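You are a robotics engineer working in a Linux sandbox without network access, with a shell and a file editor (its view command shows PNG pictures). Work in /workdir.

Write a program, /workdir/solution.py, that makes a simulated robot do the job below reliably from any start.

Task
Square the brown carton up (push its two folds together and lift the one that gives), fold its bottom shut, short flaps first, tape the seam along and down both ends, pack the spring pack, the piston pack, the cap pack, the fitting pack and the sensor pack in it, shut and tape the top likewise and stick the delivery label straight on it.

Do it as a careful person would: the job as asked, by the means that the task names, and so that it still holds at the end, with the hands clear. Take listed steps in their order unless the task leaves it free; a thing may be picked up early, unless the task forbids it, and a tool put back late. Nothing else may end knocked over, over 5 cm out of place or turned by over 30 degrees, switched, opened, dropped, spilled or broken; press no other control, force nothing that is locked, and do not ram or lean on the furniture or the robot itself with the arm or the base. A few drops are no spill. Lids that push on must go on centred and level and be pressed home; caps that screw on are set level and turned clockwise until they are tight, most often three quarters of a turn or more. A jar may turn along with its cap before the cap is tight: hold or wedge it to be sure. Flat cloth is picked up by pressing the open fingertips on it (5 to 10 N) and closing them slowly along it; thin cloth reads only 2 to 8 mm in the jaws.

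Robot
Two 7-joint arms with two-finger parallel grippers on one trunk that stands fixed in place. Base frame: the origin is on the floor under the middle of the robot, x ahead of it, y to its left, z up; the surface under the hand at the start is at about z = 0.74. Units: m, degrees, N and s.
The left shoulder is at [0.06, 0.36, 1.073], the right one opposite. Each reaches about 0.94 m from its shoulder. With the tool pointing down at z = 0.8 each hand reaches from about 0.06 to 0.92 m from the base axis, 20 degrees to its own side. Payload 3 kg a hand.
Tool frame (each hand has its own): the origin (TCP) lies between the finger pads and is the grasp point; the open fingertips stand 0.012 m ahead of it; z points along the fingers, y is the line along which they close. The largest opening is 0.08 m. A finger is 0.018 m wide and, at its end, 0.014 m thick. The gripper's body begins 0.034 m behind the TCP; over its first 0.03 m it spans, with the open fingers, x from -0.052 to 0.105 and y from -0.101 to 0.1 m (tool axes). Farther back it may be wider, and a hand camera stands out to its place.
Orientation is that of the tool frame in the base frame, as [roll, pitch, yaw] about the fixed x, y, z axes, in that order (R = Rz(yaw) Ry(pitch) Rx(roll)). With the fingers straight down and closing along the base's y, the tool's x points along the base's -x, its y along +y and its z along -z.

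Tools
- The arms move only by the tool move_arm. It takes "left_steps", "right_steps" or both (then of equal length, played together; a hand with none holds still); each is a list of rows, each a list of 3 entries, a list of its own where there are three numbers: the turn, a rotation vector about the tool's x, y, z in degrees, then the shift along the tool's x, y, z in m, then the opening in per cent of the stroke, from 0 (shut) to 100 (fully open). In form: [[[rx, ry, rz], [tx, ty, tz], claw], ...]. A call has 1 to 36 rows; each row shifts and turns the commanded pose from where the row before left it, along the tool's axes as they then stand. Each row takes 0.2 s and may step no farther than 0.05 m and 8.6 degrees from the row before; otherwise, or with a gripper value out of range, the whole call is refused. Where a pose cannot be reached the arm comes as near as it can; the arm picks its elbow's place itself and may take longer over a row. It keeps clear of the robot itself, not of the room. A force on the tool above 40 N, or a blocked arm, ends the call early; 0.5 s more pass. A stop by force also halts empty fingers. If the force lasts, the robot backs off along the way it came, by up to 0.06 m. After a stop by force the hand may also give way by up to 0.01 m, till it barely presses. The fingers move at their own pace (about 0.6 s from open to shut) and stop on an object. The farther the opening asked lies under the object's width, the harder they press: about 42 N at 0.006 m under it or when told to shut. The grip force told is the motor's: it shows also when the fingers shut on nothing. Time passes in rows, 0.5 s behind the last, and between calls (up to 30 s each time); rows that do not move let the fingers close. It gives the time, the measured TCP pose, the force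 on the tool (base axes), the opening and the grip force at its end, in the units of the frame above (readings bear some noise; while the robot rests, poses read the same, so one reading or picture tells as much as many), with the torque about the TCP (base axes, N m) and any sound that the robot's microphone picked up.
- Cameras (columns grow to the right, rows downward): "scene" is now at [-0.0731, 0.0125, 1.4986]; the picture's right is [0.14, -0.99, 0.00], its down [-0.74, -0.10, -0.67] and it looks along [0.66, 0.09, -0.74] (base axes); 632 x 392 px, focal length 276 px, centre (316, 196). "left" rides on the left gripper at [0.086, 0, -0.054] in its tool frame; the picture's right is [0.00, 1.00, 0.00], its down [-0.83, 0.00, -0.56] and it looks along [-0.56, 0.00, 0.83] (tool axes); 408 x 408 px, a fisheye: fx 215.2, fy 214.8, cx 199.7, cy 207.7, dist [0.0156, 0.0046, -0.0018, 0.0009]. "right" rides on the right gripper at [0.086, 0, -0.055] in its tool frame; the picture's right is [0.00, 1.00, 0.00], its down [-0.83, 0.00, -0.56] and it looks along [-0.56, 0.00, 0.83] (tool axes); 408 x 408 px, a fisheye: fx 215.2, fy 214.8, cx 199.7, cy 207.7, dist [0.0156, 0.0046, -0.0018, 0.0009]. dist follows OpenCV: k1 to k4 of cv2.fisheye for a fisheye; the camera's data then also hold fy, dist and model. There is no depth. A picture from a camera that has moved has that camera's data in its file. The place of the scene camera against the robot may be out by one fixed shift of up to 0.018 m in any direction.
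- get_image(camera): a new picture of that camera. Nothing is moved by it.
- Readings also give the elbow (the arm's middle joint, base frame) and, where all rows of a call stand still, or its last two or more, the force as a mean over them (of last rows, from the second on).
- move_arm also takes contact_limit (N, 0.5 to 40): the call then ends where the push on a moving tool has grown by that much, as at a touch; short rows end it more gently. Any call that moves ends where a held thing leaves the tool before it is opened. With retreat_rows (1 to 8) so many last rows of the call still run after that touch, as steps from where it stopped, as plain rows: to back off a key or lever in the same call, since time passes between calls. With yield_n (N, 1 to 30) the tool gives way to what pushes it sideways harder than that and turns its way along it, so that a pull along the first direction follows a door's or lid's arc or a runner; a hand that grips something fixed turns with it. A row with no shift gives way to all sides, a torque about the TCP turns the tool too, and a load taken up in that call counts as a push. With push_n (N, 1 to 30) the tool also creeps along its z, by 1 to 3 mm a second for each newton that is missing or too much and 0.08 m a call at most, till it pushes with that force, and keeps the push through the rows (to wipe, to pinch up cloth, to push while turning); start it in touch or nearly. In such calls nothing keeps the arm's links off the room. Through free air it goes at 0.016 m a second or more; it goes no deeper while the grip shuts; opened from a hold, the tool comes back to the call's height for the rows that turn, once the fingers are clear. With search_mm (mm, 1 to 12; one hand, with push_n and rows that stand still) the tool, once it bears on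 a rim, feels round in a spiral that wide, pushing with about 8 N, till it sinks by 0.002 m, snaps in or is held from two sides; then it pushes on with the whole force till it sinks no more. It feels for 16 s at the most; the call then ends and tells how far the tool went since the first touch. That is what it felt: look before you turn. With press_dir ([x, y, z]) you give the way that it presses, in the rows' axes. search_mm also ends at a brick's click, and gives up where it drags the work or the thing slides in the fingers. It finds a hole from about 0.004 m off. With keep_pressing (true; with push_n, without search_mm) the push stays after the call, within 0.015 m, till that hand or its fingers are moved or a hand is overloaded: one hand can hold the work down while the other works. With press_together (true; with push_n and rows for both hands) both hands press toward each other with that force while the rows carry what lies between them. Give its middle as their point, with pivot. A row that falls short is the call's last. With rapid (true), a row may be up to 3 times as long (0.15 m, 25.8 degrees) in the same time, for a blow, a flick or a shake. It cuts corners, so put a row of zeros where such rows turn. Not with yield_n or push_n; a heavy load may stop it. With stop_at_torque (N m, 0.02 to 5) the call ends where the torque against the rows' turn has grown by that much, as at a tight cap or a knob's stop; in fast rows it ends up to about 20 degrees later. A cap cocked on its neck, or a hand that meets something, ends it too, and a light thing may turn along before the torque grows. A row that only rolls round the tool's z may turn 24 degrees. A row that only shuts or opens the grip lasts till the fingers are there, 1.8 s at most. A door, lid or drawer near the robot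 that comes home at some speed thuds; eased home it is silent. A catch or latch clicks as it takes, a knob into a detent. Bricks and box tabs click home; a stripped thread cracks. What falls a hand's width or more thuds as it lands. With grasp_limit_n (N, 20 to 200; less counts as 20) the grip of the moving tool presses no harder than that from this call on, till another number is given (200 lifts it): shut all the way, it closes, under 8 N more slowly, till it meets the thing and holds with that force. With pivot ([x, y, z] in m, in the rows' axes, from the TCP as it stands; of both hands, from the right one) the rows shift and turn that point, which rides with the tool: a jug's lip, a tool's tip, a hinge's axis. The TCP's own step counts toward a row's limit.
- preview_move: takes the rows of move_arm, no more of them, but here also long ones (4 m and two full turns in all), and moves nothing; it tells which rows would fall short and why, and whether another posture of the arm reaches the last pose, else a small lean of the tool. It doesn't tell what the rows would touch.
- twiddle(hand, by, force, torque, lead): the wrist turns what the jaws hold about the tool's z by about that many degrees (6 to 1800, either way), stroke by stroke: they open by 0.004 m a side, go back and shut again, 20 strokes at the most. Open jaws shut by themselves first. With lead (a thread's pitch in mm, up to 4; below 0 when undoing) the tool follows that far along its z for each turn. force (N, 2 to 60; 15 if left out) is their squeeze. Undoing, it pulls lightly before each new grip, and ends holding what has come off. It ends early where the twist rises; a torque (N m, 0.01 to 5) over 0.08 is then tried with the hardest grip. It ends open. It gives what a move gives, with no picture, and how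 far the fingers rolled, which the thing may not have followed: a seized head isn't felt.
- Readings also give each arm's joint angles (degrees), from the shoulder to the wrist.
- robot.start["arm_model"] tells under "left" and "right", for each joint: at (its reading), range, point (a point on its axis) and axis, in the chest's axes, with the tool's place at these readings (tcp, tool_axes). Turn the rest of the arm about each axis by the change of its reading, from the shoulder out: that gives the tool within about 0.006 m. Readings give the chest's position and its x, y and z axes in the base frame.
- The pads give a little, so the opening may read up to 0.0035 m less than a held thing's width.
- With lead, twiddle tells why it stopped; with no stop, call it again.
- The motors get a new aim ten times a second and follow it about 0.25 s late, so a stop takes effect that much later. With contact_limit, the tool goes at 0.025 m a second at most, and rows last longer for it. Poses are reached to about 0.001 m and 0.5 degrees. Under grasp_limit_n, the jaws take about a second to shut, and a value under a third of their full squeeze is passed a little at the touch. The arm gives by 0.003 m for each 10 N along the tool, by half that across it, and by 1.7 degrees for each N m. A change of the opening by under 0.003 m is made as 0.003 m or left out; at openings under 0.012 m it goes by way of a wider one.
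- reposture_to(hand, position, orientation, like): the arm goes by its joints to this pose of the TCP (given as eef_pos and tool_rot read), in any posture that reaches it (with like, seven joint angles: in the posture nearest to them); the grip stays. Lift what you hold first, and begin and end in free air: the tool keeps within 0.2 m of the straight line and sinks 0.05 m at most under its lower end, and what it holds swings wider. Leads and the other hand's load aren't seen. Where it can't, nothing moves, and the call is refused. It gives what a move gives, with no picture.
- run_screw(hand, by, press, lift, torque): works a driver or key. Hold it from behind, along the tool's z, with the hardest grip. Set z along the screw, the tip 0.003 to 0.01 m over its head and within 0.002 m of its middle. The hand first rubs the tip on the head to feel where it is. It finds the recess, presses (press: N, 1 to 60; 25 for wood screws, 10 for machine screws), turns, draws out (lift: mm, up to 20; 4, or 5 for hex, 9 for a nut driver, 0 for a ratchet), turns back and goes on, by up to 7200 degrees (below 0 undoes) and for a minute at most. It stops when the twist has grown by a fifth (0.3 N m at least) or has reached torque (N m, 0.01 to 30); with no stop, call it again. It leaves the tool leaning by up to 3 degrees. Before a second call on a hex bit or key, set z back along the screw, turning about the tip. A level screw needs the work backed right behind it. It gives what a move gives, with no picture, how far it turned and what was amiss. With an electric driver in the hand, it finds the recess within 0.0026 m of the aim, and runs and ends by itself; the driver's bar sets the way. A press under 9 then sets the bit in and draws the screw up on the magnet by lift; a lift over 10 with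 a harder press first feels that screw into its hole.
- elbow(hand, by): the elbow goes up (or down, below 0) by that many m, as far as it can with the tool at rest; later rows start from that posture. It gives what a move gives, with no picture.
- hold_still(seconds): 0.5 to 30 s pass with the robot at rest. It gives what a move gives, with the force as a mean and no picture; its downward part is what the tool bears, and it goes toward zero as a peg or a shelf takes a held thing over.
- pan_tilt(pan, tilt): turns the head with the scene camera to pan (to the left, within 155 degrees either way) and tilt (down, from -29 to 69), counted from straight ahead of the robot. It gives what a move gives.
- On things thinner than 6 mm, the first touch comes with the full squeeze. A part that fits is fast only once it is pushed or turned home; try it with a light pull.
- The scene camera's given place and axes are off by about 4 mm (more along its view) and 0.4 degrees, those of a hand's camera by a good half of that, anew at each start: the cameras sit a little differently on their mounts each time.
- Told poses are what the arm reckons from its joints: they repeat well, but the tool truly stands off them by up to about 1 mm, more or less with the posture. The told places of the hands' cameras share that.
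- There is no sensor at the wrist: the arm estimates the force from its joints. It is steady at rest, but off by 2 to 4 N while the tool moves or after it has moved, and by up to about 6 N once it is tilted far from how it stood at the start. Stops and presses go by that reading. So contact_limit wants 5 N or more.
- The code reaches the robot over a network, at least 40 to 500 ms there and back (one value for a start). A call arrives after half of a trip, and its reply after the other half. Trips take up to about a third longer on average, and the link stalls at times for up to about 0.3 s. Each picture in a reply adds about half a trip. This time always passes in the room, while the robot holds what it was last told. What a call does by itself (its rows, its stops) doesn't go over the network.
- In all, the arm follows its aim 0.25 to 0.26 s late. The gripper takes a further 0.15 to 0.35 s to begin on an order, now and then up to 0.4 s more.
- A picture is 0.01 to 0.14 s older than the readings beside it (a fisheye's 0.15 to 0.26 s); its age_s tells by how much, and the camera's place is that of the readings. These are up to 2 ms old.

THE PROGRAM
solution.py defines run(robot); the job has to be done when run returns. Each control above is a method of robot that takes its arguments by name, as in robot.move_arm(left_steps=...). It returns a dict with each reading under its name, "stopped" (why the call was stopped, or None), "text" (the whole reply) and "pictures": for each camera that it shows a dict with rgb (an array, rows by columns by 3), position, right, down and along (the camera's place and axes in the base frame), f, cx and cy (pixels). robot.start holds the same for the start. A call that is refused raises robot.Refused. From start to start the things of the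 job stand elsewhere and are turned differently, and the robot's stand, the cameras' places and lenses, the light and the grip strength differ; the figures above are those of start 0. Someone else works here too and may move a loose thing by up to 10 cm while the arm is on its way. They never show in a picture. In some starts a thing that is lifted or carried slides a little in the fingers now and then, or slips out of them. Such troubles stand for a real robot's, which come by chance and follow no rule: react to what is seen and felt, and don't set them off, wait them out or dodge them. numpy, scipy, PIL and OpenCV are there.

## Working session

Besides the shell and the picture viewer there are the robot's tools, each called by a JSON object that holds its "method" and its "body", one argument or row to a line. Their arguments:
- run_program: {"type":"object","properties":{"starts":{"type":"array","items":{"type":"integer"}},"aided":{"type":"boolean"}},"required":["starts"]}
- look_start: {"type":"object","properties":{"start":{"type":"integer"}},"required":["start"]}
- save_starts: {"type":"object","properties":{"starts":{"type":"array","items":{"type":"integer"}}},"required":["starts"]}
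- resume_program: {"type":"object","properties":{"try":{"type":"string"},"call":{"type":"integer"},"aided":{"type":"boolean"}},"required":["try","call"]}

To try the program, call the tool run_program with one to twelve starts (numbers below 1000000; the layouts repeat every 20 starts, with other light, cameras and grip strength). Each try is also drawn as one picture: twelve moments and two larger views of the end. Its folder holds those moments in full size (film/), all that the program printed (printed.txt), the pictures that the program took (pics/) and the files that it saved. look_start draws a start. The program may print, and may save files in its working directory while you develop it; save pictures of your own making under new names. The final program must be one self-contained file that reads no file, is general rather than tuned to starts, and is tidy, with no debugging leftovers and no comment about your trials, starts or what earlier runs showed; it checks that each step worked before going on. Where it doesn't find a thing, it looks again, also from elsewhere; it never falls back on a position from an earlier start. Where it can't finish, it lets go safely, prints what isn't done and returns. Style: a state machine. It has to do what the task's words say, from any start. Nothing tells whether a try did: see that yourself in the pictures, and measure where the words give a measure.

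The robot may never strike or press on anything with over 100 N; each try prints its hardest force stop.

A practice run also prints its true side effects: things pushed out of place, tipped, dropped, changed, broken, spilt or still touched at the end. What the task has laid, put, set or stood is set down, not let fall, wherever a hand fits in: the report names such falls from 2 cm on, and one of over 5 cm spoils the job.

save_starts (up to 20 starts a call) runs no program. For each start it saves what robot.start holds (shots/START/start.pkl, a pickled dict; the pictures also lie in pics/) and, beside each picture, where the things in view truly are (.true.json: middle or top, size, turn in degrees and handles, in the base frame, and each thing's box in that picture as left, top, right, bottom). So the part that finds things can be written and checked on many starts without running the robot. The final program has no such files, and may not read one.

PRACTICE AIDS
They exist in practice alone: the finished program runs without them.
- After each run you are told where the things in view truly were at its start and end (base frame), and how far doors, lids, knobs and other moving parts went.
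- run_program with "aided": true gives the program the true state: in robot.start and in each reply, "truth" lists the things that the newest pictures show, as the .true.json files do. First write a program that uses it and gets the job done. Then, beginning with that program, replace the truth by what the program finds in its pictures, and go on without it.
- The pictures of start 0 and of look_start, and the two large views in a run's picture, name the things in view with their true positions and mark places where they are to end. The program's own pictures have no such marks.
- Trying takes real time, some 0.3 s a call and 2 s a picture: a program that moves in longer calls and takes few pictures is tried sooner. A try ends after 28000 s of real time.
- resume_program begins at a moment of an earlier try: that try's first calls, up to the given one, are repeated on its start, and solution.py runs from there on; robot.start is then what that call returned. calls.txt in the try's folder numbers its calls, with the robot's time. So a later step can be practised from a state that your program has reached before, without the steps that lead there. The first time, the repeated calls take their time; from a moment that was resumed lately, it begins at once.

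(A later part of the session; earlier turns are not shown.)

```bash
cd /workdir && ls && wc -l src/* dev/overlay.py
```

```text
build
dev
last
pics
runs
shots
solution.py
src
start0
v
  297 src/00_base.py
  347 src/10_vision.py
  195 src/20_poses.py
  147 src/30_arms.py
  258 src/40_scene.py
  586 src/50_job.py
  118 dev/overlay.py
 1948 total
```

```bash
cd /workdir && cat src/00_base.py src/20_poses.py
```

```text
"""Erects a carton, tapes its bottom, packs it, tapes its top and labels it.

The job is a state machine (class Job). Each state looks with the hand cameras,
acts, checks the result and names the next state. Units: m, degrees, N.
"""
import collections
import copy
import functools
import itertools
import math
from typing import NamedTuple

import cv2
import numpy as np
from scipy.spatial.transform import Rotation

# ---------------------------------------------------------------- geometry

X, Y, Z = np.eye(3)
HANDS = ("left", "right")
SIDE = {"left": 1, "right": -1}


def vec(*numbers):
    return np.array(numbers, float)


def unit(v):
    return v / np.linalg.norm(v)


def sin(degrees):
    return math.sin(math.radians(degrees))


def cos(degrees):
    return math.cos(math.radians(degrees))


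def wrap(degrees, period=360):
    return (degrees + period / 2) % period - period / 2


def heading(yaw):
    return vec(cos(yaw), sin(yaw), 0)


def turn(axis, degrees):
    return Rotation.from_rotvec(axis * degrees, degrees=True).as_matrix()


def aim(fingers, camera):
    """Tool axes with the fingers along one direction and the camera toward another."""
    z = unit(fingers)
    x = unit(camera - z * (camera @ z))
    return np.column_stack([x, np.cross(z, x), z])


def leaning(toward, degrees):
    """The direction straight down, leant toward a level direction."""
    return -Z * cos(degrees) + toward * sin(degrees)


def sweep(first, last, step):
    """Evenly spaced values after the first, up to and including the last."""
    return np.linspace(first, last, 1 + max(1, math.ceil(abs(last - first) / step)))[1:]


class Pose(NamedTuple):
    """Where a tool is to be; an opening of None leaves the jaws as they are."""
    at: np.ndarray
    axes: np.ndarray
    opening: float = None

    def shifted(self, by):
        return self._replace(at=self.at + by)

    def backed(self, by):
        return self.shifted(-by * self.axes[:, 2])

    def at_height(self, z):
        return self.shifted((z - self.at[2]) * Z)

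    def opened(self, opening):
        return self._replace(opening=opening)


def placing(tool_point, at, axes, opening=None):
    """The pose that brings a point of the tool to a place."""
    return Pose(at - axes @ tool_point, axes, opening)


class Spot(NamedTuple):
    """Where a thing stands on the table and which way its long axis points."""
    x: float
    y: float
    yaw: float

    @property
    def along(self):
        return heading(self.yaw)

    @property
    def left(self):
        return heading(self.yaw + 90)

    def point(self, along=0.0, left=0.0, height=0.0):
        return vec(self.x, self.y, TABLE + height) + along * self.along + left * self.left

    def local(self, points):
        return (points - self.point()) @ np.column_stack([self.along, self.left, Z])

    def shifted(self, by):
        return Spot(self.x + by[0], self.y + by[1], self.yaw)

    def distance(self, other):
        return math.hypot(self.x - other.x, self.y - other.y)


class Block(NamedTuple):
    """An upright box, given by its ranges in the axes of a spot."""
    spot: Spot
    along: tuple
    left: tuple
    height: tuple

    def faces(self):
        corners = np.array([self.spot.point(*c) for c in itertools.product(self.along, self.left, self.height)])
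        return corners[[[0, 1, 3, 2], [4, 5, 7, 6], [0, 1, 5, 4], [2, 3, 7, 6], [0, 2, 6, 4], [1, 3, 7, 5]]]

    def rim(self, height=None):
        """Points all round the block's top."""
        top = self.faces()[5]
        points = np.vstack([np.linspace(a, b, 2 + int(np.linalg.norm(b - a) / 0.01))
                            for a, b in zip(top, np.roll(top, 1, 0))])
        return points if height is None else points * vec(1, 1, 0) + (TABLE + height) * Z

    def clearance(self, points):
        """Distance of the nearest point from the room that the block and its shadow take up."""
        low = vec(self.along[0], self.left[0], -1)
        high = vec(self.along[1], self.left[1], self.height[1])
        local = self.spot.local(points)
        return np.maximum(low - local, local - high).max(-1).min()

    def gap(self, other):
        """Distance between the footprints of two blocks."""
        return min(self.clearance(other.rim(0)), other.clearance(self.rim(0)))


def span(size):
    return -size / 2, size / 2


# ------------------------------------------------- measures of the things

TABLE = 0.74
CARD = 0.0035
LENGTH, WIDTH, WALL, FLAP = 0.24, 0.16, 0.101, 0.08
SLEEVE = WALL + 2 * FLAP
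HINGE = {True: 0.1035, False: 0.182}    # upper long creases over the table: upright or bottom up
SHORT_DROP = 0.004                      # the short flaps' creases lie this much lower
FLAT = (0.401, SLEEVE, 0.008)
FEEDER = (0.118, 0.12, 0.075)
LABEL_PANEL, LABEL_WIDTH = 0.038, 0.076
FEEDER_EDGE = -0.033                    # the edge that the label overhangs, from the label's middle


class Pack(NamedTuple):
    """A pack's measures as it lies, and its spot if that is known."""
    name: str
    length: float
    width: float
    height: float
    colour: tuple
    spot: Spot = None

    def at(self, spot):
        return self._replace(spot=spot)

    def shifted(self, by):
        return self.at(self.spot.shifted(by))

    def block(self):
        return Block(self.spot, span(self.length), span(self.width), (0, self.height))

    def ways_to_lie(self):
        a, b, c = sorted(self[1:4], reverse=True)
        return [Pack(self.name, *size, self.colour, self.spot) for size in ((a, b, c), (a, c, b), (b, c, a))]


# Colours are (warmth, greenness): log ratios of the channels, counted from the table's.
CARD_COLOUR, RED, WHITE = (0.335, 0.02), (0.75, -0.48), (-0.14, -0.02)
PACKS = (Pack("spring pack", 0.060, 0.045, 0.032, (1.2, 0.45)),
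         Pack("piston pack", 0.070, 0.050, 0.030, (-0.85, -0.04)),
         Pack("cap pack", 0.090, 0.046, 0.042, WHITE),
         Pack("fitting pack", 0.055, 0.042, 0.030, (-0.45, 0.42)),
         Pack("sensor pack", 0.050, 0.040, 0.036, (1.2, -0.02)))


# Ranges in the tool's axes: body, cable block, camera and its bracket, flange, wrist.
HAND_PARTS = (((-0.019, 0.019), (-0.101, 0.101), (-0.1, -0.034)),
              ((-0.052, -0.028), (-0.017, 0.017), (-0.078, -0.042)),
              ((0.078, 0.107), (-0.014, 0.014), (-0.077, -0.047)),
              ((0.02, 0.08), (-0.008, 0.008), (-0.09, -0.07)),
              ((-0.04, 0.04), (-0.04, 0.04), (-0.16, -0.105)),
              ((-0.047, 0.047), (-0.047, 0.047), (-0.26, -0.16)))


def finger_parts(opening):
    return [part for s in (1, -1) for part in (
        ((-0.009, 0.009), (s * opening / 2, s * (opening / 2 + 0.014)), (-0.02, 0.0125)),
        ((-0.01, 0.01), (s * opening / 2, s * (opening / 2 + 0.026)), (-0.04, -0.012)))]


def hand_faces(pose, parts):
    faces = np.vstack([Block(Spot(0, 0, 0), *part).faces() for part in parts]) - TABLE * Z
    return faces @ pose.axes.T + pose.at


def flat_block(spot):
    """The flat carton; its spot points from the bottom flaps to the top flaps."""
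    return Block(spot, span(FLAT[1]), span(FLAT[0]), (0, FLAT[2]))


def feeder_block(label):
    """The feeder under a label, whose spot points from its free end to its far end."""
    return Block(label, (FEEDER_EDGE, FEEDER_EDGE + FEEDER[0]), span(FEEDER[1]), (0, FEEDER[2]))


def label_block(spot, height):
    return Block(spot, span(3 * LABEL_PANEL), span(LABEL_WIDTH), (height - 0.0005, height))


def leaflet_blocks(foot, right, left):
    """The leaflet leans back from its foot; steps stand in for its slope."""
    return [Block(Spot(foot, 0, 0), (0.37 * low, 0.2), (right, left), (0, low + 0.03)) for low in np.arange(0, 0.26, 0.03)]


def gun_blocks(spot):
    """Handle, roll and head of the lying tape gun; its spot points from handle to head."""
    return (Block(spot, (-0.1535, -0.022), (-0.027, -0.005), (0.014, 0.044)),
            Block(spot, (-0.016, 0.09), (-0.043, 0.063), (0, 0.058)),
            Block(spot, (0.09, 0.155), (-0.063, -0.015), (0, 0.058)))


def gun_faces(spot):
    """The gun's red parts: its handle and the hub of its roll."""
    ring = [spot.point(0.037 + 0.03 * cos(a), 0.01 + 0.03 * sin(a), 0.057) for a in range(0, 360, 30)]
    hub = [[ring[i], ring[i + 1], ring[10 - i], ring[11 - i]] for i in range(5)]
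    return np.vstack([gun_blocks(spot)[0].faces(), hub])


def lying_faces(spot, skew):
    """The open sleeve on its front wall, the side walls at the skew angle to it."""
    rise = -spot.left * WIDTH * cos(skew) + Z * (WIDTH * sin(skew) + CARD)
    low = [spot.point(0, s * (LENGTH / 2 + CARD), 0.001) for s in (1, -1)]
    corners = [low[0], low[1], low[1] + rise, low[0] + rise]
    half = spot.along * SLEEVE / 2
    return np.array([[a - half, a + half, b + half, b - half] for a, b in zip(corners, corners[1:] + corners[:1])])


class Standing(NamedTuple):
    """The standing carton; flap angles count from vertical (0) inward to shut (90)."""
    spot: Spot
    upright: bool
    skew: float = 90.0
    left: float = 0.0
    right: float = 0.0
    short: float = 0.0

    def faces(self):
        spot = self.spot
        across = (WIDTH / 2 + CARD) * (spot.along * cos(self.skew) + spot.left * sin(self.skew))
        half = (LENGTH / 2 + CARD) * spot.along
        corners = [spot.point() + a * half + b * across for a, b in ((-1, 1), (1, 1), (1, -1), (-1, -1))]
        faces = []
        for k, angle in enumerate((self.left, self.short, self.right, self.short)):
            a, b = corners[k], corners[(k + 1) % 4]
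            edge = unit(b - a)
            crease = Z * (HINGE[self.upright] + CARD * max(0, sin(angle)) - SHORT_DROP * (k % 2))
            flap = FLAP * (Z * cos(angle) + vec(edge[1], -edge[0], 0) * sin(angle))
            first, last = a + crease + CARD * edge, b + crease - CARD * edge
            faces += [[a, b, b + crease, a + crease], [first, last, last + flap, first + flap]]
        return np.array(faces)


def on_end_faces(spot):
    """The carton on an end wall, halfway turned over, its taped bottom to the far side."""
    return Block(spot, (-0.115, 0.07), span(WIDTH + 2 * CARD), (0, LENGTH + 2 * CARD)).faces()


def bounds(spot, faces):
    """The block, in the axes of a spot, that holds all the faces."""
    local = spot.local(faces.reshape(-1, 3))
    return Block(spot, *zip(local.min(0), local.max(0)))


# ------------------------------------------------------------- hand poses
#
# "box" is the spot of the standing carton, "upright" tells whether its top is up, and a side
# is 1 (left) or -1 (right). "wall" is the spot of the wall that the lying carton rests on.

TIP, HALF_FINGER = 0.0125, 0.009        # fingertip ahead of the TCP, half a finger's width
OPEN = 0.08
GRASP_DEPTH, PACKING_TILT = 0.003, 22   # tilted so, the hand's camera clears the box's wall
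DOWN = aim(-Z, -X)
GUN_TILT = 17                           # the gun's handle then rests against the camera
GUN_GRIP = (-0.037, -0.016, 0.027)      # on the handle, in the lying gun's axes
ROLLER = vec(-0.1795, -0.034, -0.002)   # from the grip, in the axes of a hand square to the gun


def watching(target, azimuth, lean=30, distance=0.3):
    """An open hand that points at a target from a compass direction, its camera on the low side."""
    return Pose(target, aim(leaning(-heading(azimuth), lean), heading(azimuth)), OPEN).backed(distance)


def park_pose(box, side):
    return watching(box.point(0, 0, 0.11), box.yaw + side * 115, 34, 0.3)


def aside_pose(side):
    return Pose(vec(0.5, 0.38 * side - 0.12, 1.1), DOWN, OPEN)


def flat_press(flat, rise):
    return Pose(flat.point(0, 0, FLAT[2] + rise), aim(-Z, -flat.along), OPEN).backed(TIP)


def wall_spot(flat):
    return Spot(*flat.point(0, WIDTH / 2)[:2], flat.yaw)


def ridge(wall, skew):
    """The fold that rises as the carton opens."""
    return wall.point(0, -LENGTH / 2 - WIDTH * cos(skew) - CARD * sin(skew), 2 * CARD + WIDTH * sin(skew))


def fold_stop(wall, skew, standoff=0.0):
    """Fingers against the fold that stays down; they yield as the wall beside them rises."""
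    room = max(0.0, 0.036 - 0.055 * cos(skew) / sin(skew))
    at = wall.point(0, LENGTH / 2 + 0.001 + CARD * sin(skew) + room + standoff, 0.0015)
    return placing(vec(-HALF_FINGER, 0, 0.012), at, aim(-Z, wall.left), 0.045)


def fold_push(wall, skew, depth):
    """Fingers that push the rising fold toward the other and lift it by friction."""
    at = ridge(wall, skew) + wall.left * depth - 0.009 * Z
    return placing(vec(-HALF_FINGER, 0, 0.012), at, aim(-Z, -wall.left), 0.045)


def fold_nest(wall, skew, push, gap, roll=15, opening=0.06):
    """One finger behind the raised fold, the other over the upper wall."""
    depth = opening * sin(roll) - gap
    out = max(-max(depth - CARD * (1 + cos(skew)), 0) * sin(roll) / cos(roll), -depth * cos(skew) / sin(skew))
    at = ridge(wall, skew) + wall.left * (push - out) - depth * Z
    return placing(vec(0, -opening / 2, TIP), at, aim(leaning(wall.left, roll), -wall.along), opening)


def hoist_pose(wall, skew):
    """Jaws over the near edge of the lying sleeve's upper flap."""
    at = wall.point(0.022 - SLEEVE / 2, -WIDTH * cos(skew), WIDTH * sin(skew) + 1.5 * CARD)
    return Pose(at, aim(wall.along, wall.left), 0.045)


def hanging_pose(box, skew):
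    """The same grip once the sleeve hangs from that flap, now its left one."""
    at = box.point(WIDTH / 2 * cos(skew), WIDTH / 2 * sin(skew) + CARD / 2, SLEEVE - 0.022)
    return Pose(at, aim(-Z, -box.along))


def pinch_pose(box, upright, side, angle=0.0, skew=90.0, lift=0.0):
    """Jaws over the edge of a long flap; the two hands are staggered to clear each other."""
    crease = box.point(side * (0.034 + WIDTH / 2 * cos(skew)), side * WIDTH / 2 * sin(skew), HINGE[upright] + lift)
    up = Z * cos(angle) - side * box.left * sin(angle)
    face = side * box.left * cos(angle) + Z * sin(angle)
    return Pose(crease + 0.06 * up + CARD / 2 * face, aim(-up, -box.along))


def flap_pose(crease, inward, angle, axes, radius, standoff):
    """Open fingertips on the outer face of a flap."""
    face = -inward * cos(angle) + Z * sin(angle)
    tips = crease + radius * (inward * sin(angle) + Z * cos(angle))
    tips = tips + (CARD + standoff + HALF_FINGER * abs(axes[:, 0] @ face)) * face
    return Pose(tips, axes, OPEN).backed(TIP)


def short_flap_pose(box, upright, side, angle, standoff=0.0):
    """The left hand takes the near short flap, the right hand the far one."""
    inward = side * box.along
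    crease = box.point(-side * LENGTH / 2, 0, HINGE[upright] - SHORT_DROP)
    axes = aim(leaning(inward, 15 if side > 0 else 4), -box.along)
    return flap_pose(crease, inward, angle, axes, np.interp(angle, [70, 100], [0.055, 0.04]), standoff)


def long_flap_pose(box, upright, side, angle, standoff=0.0):
    inward = -side * box.left
    crease = box.point(-side * 0.045, side * WIDTH / 2, HINGE[upright])
    return flap_pose(crease, inward, angle, aim(leaning(inward, 47), box.left), 0.048, standoff)


def short_flaps_hold(box, upright, rise):
    """The shut fingers between the short flaps, the edge of the hand's body on both."""
    edge = box.point(0, -0.022, HINGE[upright] + rise)
    return placing(vec(-0.019, 0, -0.034), edge, aim(leaning(box.left, 45), box.left), 0.0)


def hug_pose(box, upright, side, gap):
    """The sides of the open fingers against a long wall, just under its crease."""
    at = box.point(0, side * (WIDTH / 2 + CARD + gap), HINGE[upright] - 0.02)
    return placing(vec(-HALF_FINGER, 0, 0.01), at, aim(leaning(-side * box.left, 9), side * box.left), OPEN)


def seam_hold(box, upright, rise):
    """One fingertip on each long flap, at the near end."""
    at = box.point(-0.078, 0, HINGE[upright] + CARD + rise)
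    opening = np.interp(rise, [0.012, 0.055], [0.055, OPEN])
    return placing(vec(HALF_FINGER, 0, TIP), at, aim(leaning(box.along, 20), -box.along), opening)


def edge_hold(box, upright, rise):
    """Both fingertips on the shut left flap, clear of the seam."""
    crease = box.point(0.02, WIDTH / 2, HINGE[upright])
    return flap_pose(crease, -box.left, 90, aim(leaning(-box.left, 35), box.left), 0.025, rise)


def gun_grasp(gun):
    return Pose(gun.point(*GUN_GRIP), aim(-Z, -gun.along) @ turn(Y, -GUN_TILT))


def gun_axes(box, lean):
    """The axes of a hand square to the gun, whose head points down and leans to the far end."""
    head = leaning(box.along, lean)
    return np.column_stack([-head, np.cross(box.left, -head), box.left])


def roller_pose(box, upright, along, rise, lean, roller=ROLLER):
    """The gun with its roller's axis so far along the seam and so high over the shut flaps."""
    axes = gun_axes(box, lean)
    return Pose(box.point(along, 0, HINGE[upright] + CARD + rise) - axes @ roller, axes @ turn(Y, -GUN_TILT))


def squeeze_pose(middle, box, side, roll, gap):
    """Open fingertips on a long wall; roll turns the camera from up (0) over near (-90) to down."""
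    tilt = np.interp(roll, [-180, -90, -30, 0], [-8, 0, 0, 10])
    axes = aim(-side * box.left, Z * cos(roll) + box.along * sin(roll)) @ turn(Y, -tilt)
    reach = TIP * cos(tilt) + HALF_FINGER * abs(sin(tilt))
    return Pose(middle + side * box.left * (WIDTH / 2 + CARD + gap + reach), axes, OPEN)


def gripped_size(pack, turned):
    return pack.length if turned % 180 else pack.width


def pack_grasp(pack, turned, tilt):
    """Jaws on a pack's upper edge; turned by 0 or 180 they take it across its width."""
    camera = heading(pack.spot.yaw + turned)
    return Pose(pack.spot.point(0, 0, pack.height - GRASP_DEPTH), aim(leaning(camera, tilt), camera),
                min(OPEN, gripped_size(pack, turned) + 0.018))


def drag_pose(pack, azimuth, camera, roll):
    """One open fingertip on a pack's top; the other one hangs beside it, clear of the table."""
    roll = min(roll, math.degrees(math.asin((pack.height - 0.008) / 0.091)))
    axes = aim(leaning(heading(azimuth), roll), heading(azimuth + camera))
    return placing(vec(0, math.copysign(OPEN / 2, axes[2, 1]), TIP), pack.spot.point(0, 0, pack.height), axes, OPEN)


def packing_pose(box, pack, along, left, floor):
    """A held pack just over a floor in the box. To get to the near end, the fingers have to point there."""
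    pitch = np.interp(along, [-0.042, -0.029, -0.015], [28, 18, 0])
    axes = turn(box.left, pitch) @ aim(leaning(-box.left, PACKING_TILT), -box.left)
    rise = 0.003 + (pack.height - GRASP_DEPTH) * cos(pitch) + pack.width / 2 * sin(pitch)
    return Pose(box.point(along, left, floor + rise), axes)


def inspecting_pose(box):
    return Pose(box.point(0, 0.03, 0.25), aim(leaning(-box.left, PACKING_TILT), -box.left), OPEN)


def label_jaw(label, height, forward, up, slope, opening):
    """The lower fingertip at a place counted from the label's first fold; the fingers slope down."""
    axes = aim(leaning(label.along, 90 - slope), label.left)
    at = label.point(forward - LABEL_PANEL / 2, 0, height + up)
    return placing(vec(0, math.copysign(opening / 2, -axes[2, 1]), TIP), at, axes, opening)


def label_press(label, height, along):
    """Two fingertips side by side on the label, the hand leaning over its far end."""
    return placing(vec(HALF_FINGER, 0, TIP), label.point(along, 0, height),
                   aim(leaning(-label.along, 38), label.along), 0.03)
```

```bash
cd /workdir && cat src/10_vision.py
```

```text
# ------------------------------------------------------------------ vision

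def ramp(values, zero, one):
    return np.clip((values - zero) / (one - zero), 0, 1).astype(np.float32)


def blur(image, sigma):
    return cv2.GaussianBlur(image.astype(np.float32), (0, 0), sigma)


def sample(image, pixels):
    pixels = pixels.astype(np.float32).reshape(len(pixels), -1, 2)
    return cv2.remap(image.astype(np.float32), pixels, None, cv2.INTER_LINEAR, borderValue=0)


def edge_points(faces, count=10):
    """Points along the edges of the faces, as faces x edges x count x 3."""
    share = ((np.arange(count) + 0.5) / count)[:, None]
    return faces[:, :, None] * (1 - share) + np.roll(faces, -1, 1)[:, :, None] * share


class View:
    """A picture of a hand camera, with the hand's own parts masked out."""

    def __init__(self, picture, hand_pose):
        self.picture = picture
        self.eye = np.array(picture["position"])
        self.axes = np.column_stack([picture[axis] for axis in ("right", "down", "along")])
        red, green, blue = np.moveaxis(np.log(blur(picture["rgb"], 0.8) + 2), -1, 0)
        self.warm, self.green = red - blue, green - (red + blue) / 2
        self.light = (red + green + blue) / 3
        rows, columns = np.indices(red.shape)
        self.free = np.hypot(columns - picture["cx"], rows - picture["cy"]) < 1.07 * picture["f"]
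        self.hide(hand_faces(hand_pose, finger_parts(hand_pose.opening) + [HAND_PARTS[0]]), 6)
        self.free[int(picture["cy"] + 0.68 * picture["f"]):] = False

    def project(self, points):
        x, y, z = np.moveaxis((points - self.eye) @ self.axes, -1, 0)
        radius = np.hypot(x, y) + 1e-9
        angle = np.arctan2(radius, z)
        bend = np.minimum(angle, 1.5) ** 2
        scale = angle * np.polyval([*self.picture["dist"][::-1], 1], bend) / radius
        return np.stack([self.picture["cx"] + self.picture["f"] * x * scale,
                         self.picture["cy"] + self.picture["fy"] * y * scale], -1)

    def silhouette(self, faces):
        mask = np.zeros(self.warm.shape, np.uint8)
        corners = np.concatenate([faces[:, :, None], edge_points(faces, 6)], 2)
        ahead = ((faces - self.eye) @ self.axes[:, 2] > 0).any(1)
        for outline in self.project(corners).reshape(len(faces), -1, 2)[ahead]:
            cv2.fillPoly(mask, [np.round(outline * 16).astype(np.int32)], 1, shift=4)
        return mask

    def hide(self, faces, margin=2):
        self.free = self.free & (cv2.dilate(self.silhouette(faces), np.ones((2 * margin + 1,) * 2)) == 0)

    def table_cast(self):
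        """The table's colour in this camera, found as the commonest one beside the card's."""
        pixels = self.project(ground(0))
        seen = sample(self.free, pixels) > 0.99
        warm, green = (sample(blur(c, 1.5), pixels)[seen] for c in (self.warm, self.green))
        guesses = np.arange(-0.4, 0.6, 0.005)
        votes = [sum(math.sqrt(np.sum(abs(warm - g - offset) < 0.025)) for offset in (0, 0, CARD_COLOUR[0]))
                 for g in guesses]
        table = abs(warm - guesses[np.argmax(votes)]) < 0.04
        return np.median(warm[table]), np.median(green[table])

    def balance(self, cast):
        """Counts colour and lightness from the table's."""
        self.warm = self.warm - cast[0]
        self.green = self.green - cast[1]
        table = self.free & (self.table() > 0.5)
        self.light = self.light - np.median(self.light[table if table.sum() > 500 else self.free])
        return self

    def table(self):
        return ramp(np.hypot(blur(self.warm, 1), blur(self.green, 1)), 0.08, 0.02)

    def card(self):
        return ramp(self.warm, 0.04, 0.3)

    def tape(self):
        return ramp(self.warm, 0.42, 0.56)

    def dark(self):
        return ramp(self.light, -0.35, -1.0) * ramp(self.warm, 0.0, -0.1)

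    def bright(self):
        return ramp(self.light, -0.1, 0.3) * ramp(self.warm, 0.05, -0.05)

    def paper(self):
        return ramp(blur(self.warm, 1), -0.02, -0.06) * ramp(blur(self.warm, 1), -0.2, -0.15)

    def white(self):
        return (ramp(self.warm, -0.01, -0.12) * ramp(self.warm, -0.34, -0.24)
                * ramp(self.green, 0.12, 0.06) * ramp(self.light, -1.1, -0.8))

    def tinted(self, colour):
        """How much each pixel is of the colour, from 0 to 1."""
        strength = math.hypot(*colour)
        along = (self.warm * colour[0] + self.green * colour[1]) / strength
        across = abs(self.warm * colour[1] - self.green * colour[0]) / strength
        return ramp(along / strength, 0.12, 0.6) * ramp(across - 0.12 * along, 0.14, 0.06)

    def red(self):
        return self.tinted(RED)

    def pack(self, colour):
        """The patches of a pack's colour, with the white labels inside them filled in."""
        if colour == WHITE:
            return self.white()
        tint = self.tinted(colour)
        core = ((tint > 0.55) & self.free).astype(np.uint8)
        filled = np.zeros_like(core)
        outlines, _ = cv2.findContours(cv2.morphologyEx(core, cv2.MORPH_CLOSE, np.ones((7, 7))),
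                                       cv2.RETR_EXTERNAL, cv2.CHAIN_APPROX_SIMPLE)
        for outline in outlines:
            cv2.fillConvexPoly(filled, cv2.convexHull(outline), 1)
        return np.maximum(blur(filled, 0.8), tint * cv2.dilate(filled, np.ones((7, 7))))


def layers(views, shade):
    """The views, each with a shade made of it."""
    return [(view, shade(view)) for view in views]


CELL = 0.004
GROUND_X, GROUND_Y = np.arange(0.28, 1.15, CELL), np.arange(-0.85, 0.55, CELL)


def ground(height):
    """A level grid of points over the table."""
    x, y = np.meshgrid(GROUND_X, GROUND_Y, indexing="ij")
    return np.stack([x, y, np.full_like(x, TABLE + height)], -1)


def plan_view(shaded, height):
    """The shades laid on a level grid, nearer views counting more."""
    points = ground(height)
    total, weights = 0, 1e-6
    for view, shade in shaded:
        pixels = view.project(points)
        weight = (sample(view.free, pixels) > 0.99) / np.linalg.norm(points - view.eye, axis=-1) ** 6
        total = total + weight * sample(shade, pixels)
        weights = weights + weight
    return (total / weights).astype(np.float32)


def peaks(plan, size, count):
    """The middles of the strongest patches of about that size."""
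    cells = int(size / CELL) | 1
    plan = blur(cv2.blur(plan, (cells, cells)), 2)
    for _ in range(count):
        i, j = np.unravel_index(plan.argmax(), plan.shape)
        if plan[i, j] < 0.03:
            return
        yield GROUND_X[i], GROUND_Y[j]
        plan[max(0, i - cells // 2):i + cells // 2, max(0, j - cells // 2):j + cells // 2] = 0


def trace(view, shade, model, values, reach, offsets):
    """For the model's outline in a view: edge strength across it, and how it moves with the values."""
    faces = model(*values)
    pixels = view.project(edge_points(faces))
    tangent = np.gradient(pixels, axis=2).reshape(-1, 2)
    pixels = pixels.reshape(-1, 2)
    length = np.linalg.norm(tangent, axis=1) + 1e-9
    normal = tangent[:, ::-1] * vec(1, -1) / length[:, None]
    inside = sample(view.silhouette(faces), pixels[:, None] + vec(-2, 2)[:, None] * normal[:, None])
    normal *= np.sign(inside[:, 0] - inside[:, 1])[:, None]
    clear = sample(view.free, pixels[:, None] + vec(-3, 0, 3)[:, None] * normal[:, None]).min(1) > 0.99
    used = clear & (abs(inside[:, 0] - inside[:, 1]) > 0.8)
    if not used.any():
        return np.zeros((0, len(offsets))), np.zeros((0, len(values))), np.zeros(0)
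    lines = pixels[used, None] + offsets[:, None] * normal[used, None]
    step = [sample(shade, lines + side * 1.8 * normal[used, None]) for side in (-1, 1)]
    strength = np.clip(step[0] - step[1], 0, 1) * sample(view.free, lines)
    motion = [20 * ((view.project(edge_points(model(*(values + nudge / 20)))).reshape(-1, 2) - pixels) * normal).sum(1)
              for nudge in np.diag(reach)]
    return strength, np.array(motion).T[used], length[used]


def fit(shaded, model, guess, reach, levels=5):
    """Moves a model's outline onto the edges of a shade, in ever finer searches.

    The first three values (x, y, yaw) are searched together, further ones each by itself.
    Returns the values and the share of the outline that lies on an edge.
    """
    values, reach = vec(*guess), vec(*reach)
    offsets = np.arange(-40, 40.1, 0.5)
    steps = np.linspace(-1, 1, 7)
    groups = [[0, 1, 2]] + [[k] for k in range(3, len(values))]
    quality = 0.0
    for _ in range(levels):
        traces = [trace(view, shade, model, values, reach, offsets) for view, shade in shaded]
        strength, motion, weight = (np.concatenate(part) for part in zip(*traces))
        if weight.sum() < 25:
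            return values, 0.0
        smooth = cv2.GaussianBlur(strength.astype(np.float32), (41, 1), max(1.0, abs(motion[:, :2]).max() / 3))
        rows, place = np.arange(len(weight)), np.full(len(weight), len(offsets) // 2, float)
        for group in groups:
            grid = np.array(list(itertools.product(steps, repeat=len(group))))
            places = np.clip(place + 2 * grid @ motion[:, group].T, 0, len(offsets) - 1.001)
            low = places.astype(int)
            score = (smooth[rows, low] * (low + 1 - places) + smooth[rows, low + 1] * (places - low)) @ weight
            best = np.argmax(score - 0.002 * weight.sum() * (grid ** 2).sum(1))
            values[group] += grid[best] * reach[group]
            place = places[best]
        quality = ramp(strength[rows, np.round(place).astype(int)], 0.1, 0.45) @ weight / weight.sum()
        reach = reach / 2
    return values, quality


def search(shaded, model, seeds, reach):
    """The best fit from many first guesses."""
    rough = sorted((fit(shaded, model, seed, reach, 2) for seed in seeds), key=lambda f: -f[1])
    fine = [fit(shaded, model, values, vec(*reach) / 2) for values, _ in rough[:4]]
    return max(fine, key=lambda f: f[1], default=(None, 0.0))


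def best_spot(shaded, faces, guess, seeds, reach):
    """The spot whose faces fit, near the guess if that fits well, else anywhere; and how well."""
    def model(*values):
        return faces(Spot(*values))
    best = search(shaded, model, [guess] if guess else [], reach)
    if best[1] < 0.8:
        best = max(best, search(shaded, model, seeds(), reach), key=lambda f: f[1])
    return (Spot(*best[0]), best[1]) if best[1] >= 0.6 else (None, 0.0)


def find_flat(views, guess=None):
    card = layers(views, View.card)

    def seeds():
        return [(x, y, yaw) for x, y in peaks(plan_view(card, FLAT[2]), 0.3, 1) for yaw in range(-45, 46, 15)]
    return best_spot(card, lambda s: flat_block(s).faces(), guess, seeds, (0.045, 0.045, 10))[0]


def find_gun(views, guess=None):
    red = layers(views, View.red)

    def seeds():
        return [(x - 0.037 * cos(yaw), y - 0.037 * sin(yaw), yaw)
                for x, y in peaks(plan_view(red, 0.05), 0.05, 3) for yaw in range(-180, 180, 30)]
    return best_spot(red, gun_faces, guess, seeds, (0.02, 0.02, 18))[0]


def find_label(views, allowed, guess=None):
    """The label on its feeder: a bright sheet with a dark surround."""
    bright = layers(views, View.bright)

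    def seeds():
        surround = blur(plan_view(layers(views, View.dark), FEEDER[2]), 8)
        plan = np.sqrt(blur(plan_view(bright, FEEDER[2]), 6) * surround) * allowed
        return [(x + dx, y, yaw) for x, y in peaks(plan, 0.08, 2) for dx in (-0.03, 0) for yaw in (-30, 0, 30)]
    return best_spot(bright, lambda s: label_block(s, FEEDER[2]).faces(), guess, seeds, (0.025, 0.025, 18))[0]


def find_label_on(views, guess, height):
    """The label where it sticks on the card."""
    white = layers(views, lambda view: 1 - view.card())
    return best_spot(white, lambda s: label_block(s, height).faces(), guess, list, (0.025, 0.025, 18))[0]


def find_pack(views, ways, allowed):
    """Of the ways in which a pack may lie, the one that the views show, with its spot; or None."""
    patches = layers(views, lambda view: view.pack(ways[0].colour))

    def attempt(pack):
        def seeds():
            places = peaks(plan_view(patches, 0.7 * pack.height) * allowed, pack.length, 3)
            return [(x, y, yaw) for x, y in places for yaw in range(0, 180, 30)]
        spot, quality = best_spot(patches, lambda s: pack.at(s).block().faces(), pack.spot, seeds, (0.018, 0.018, 18))
        if spot and pack.spot:
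            spot = spot._replace(yaw=pack.spot.yaw + wrap(spot.yaw - pack.spot.yaw, 180))
        return pack.at(spot), quality
    pack = max(map(attempt, ways), key=lambda f: f[1])[0]
    return pack if pack.spot else None


def find_packed(view, pack, box, top):
    """Where in the box the pack's colour shows, in the box's axes, or None."""
    inside = (abs(box.local(ground(0))[..., :2]) < vec(LENGTH, WIDTH) / 2).all(-1)
    plan = plan_view([(view, view.pack(pack.colour))], top) * inside
    if cv2.blur(plan, (int(pack.width / CELL),) * 2).max() < 0.5:
        return None
    return box.local(vec(*next(peaks(plan, pack.length, 1)), TABLE + top))


def tape_cover(views, box, upright):
    """How much of the far end, the seam and the near end the views show to be taped."""
    top, end = HINGE[upright] + CARD, LENGTH / 2 + CARD
    stretches = (((end, top - 0.03), (end, top - 0.008), box.along), ((0.11, top), (-0.11, top), Z),
                 ((-end, top - 0.008), (-end, top - 0.03), -box.along))
    shares = []
    for first, last, normal in stretches:
        points = np.array([[box.point(along, left, height) for left in (-0.008, 0, 0.008)]
                           for along, height in np.linspace(first, last, 20)])
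        view = max(views, key=lambda v: unit(v.eye - points.mean((0, 1))) @ normal)
        shares.append(np.mean(sample(view.tape(), view.project(points)) > 0.4))
    return shares


def find_carton(views, faces, guess, angles, spread):
    """Fits the opened carton: its spot and some angles. Returns both and the fit's quality."""
    card = layers(views, View.card)

    def model(x, y, yaw, *values):
        return faces(Spot(x, y, yaw), *values)
    reach = vec(0.024, 0.024, 8, *spread)
    best = search(card, model, [(*guess, *angles)], reach)
    if best[1] < 0.75:
        seeds = [(x, y, guess.yaw + turned, *angles) for x, y in peaks(plan_view(card, 0.09), 0.2, 1)
                 for turned in range(-75, 90, 15)]
        best = max(best, search(card, model, seeds, 2 * reach), key=lambda f: f[1])
    values, quality = fit(card, model, best[0], reach / 4)
    return Spot(*values[:3]), values[3:], quality


def table_area(views):
    """The cells of the level grid that lie on the table: the hull of all that has its colour."""
    table = cv2.morphologyEx((plan_view(layers(views, View.table), 0) > 0.5).astype(np.uint8), cv2.MORPH_OPEN, np.ones((5, 5)))
    _, labels, stats, _ = cv2.connectedComponentsWithStats(table)
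    i, j = np.nonzero((stats[labels, cv2.CC_STAT_AREA] > 600) & (table > 0))
    area = np.zeros_like(table)
    if len(i):
        cv2.fillConvexPoly(area, cv2.convexHull(np.column_stack([j, i])), 1)
    return area


def find_leaflet(views, area):
    """The leaflet's foot as (x, lowest y, highest y), or None."""
    paper = cv2.morphologyEx((plan_view(layers(views, View.paper), 0) * area > 0.5).astype(np.uint8),
                             cv2.MORPH_OPEN, np.ones((2, 3)))
    count, labels, stats, _ = cv2.connectedComponentsWithStats(paper)
    wide = [k for k in range(1, count) if stats[k, cv2.CC_STAT_WIDTH] * CELL > 0.25
            and stats[k, cv2.CC_STAT_HEIGHT] * CELL > 0.08]
    if not wide:
        return None
    sheet = labels == max(wide, key=lambda k: stats[k, cv2.CC_STAT_AREA])
    columns = np.flatnonzero(sheet.any(0))
    feet = GROUND_X[sheet.argmax(0)[columns]]
    foot = np.percentile(feet, 30)
    width = GROUND_Y[columns[abs(feet - foot) < 0.025]]
    return foot, width.min(), width.max()
```

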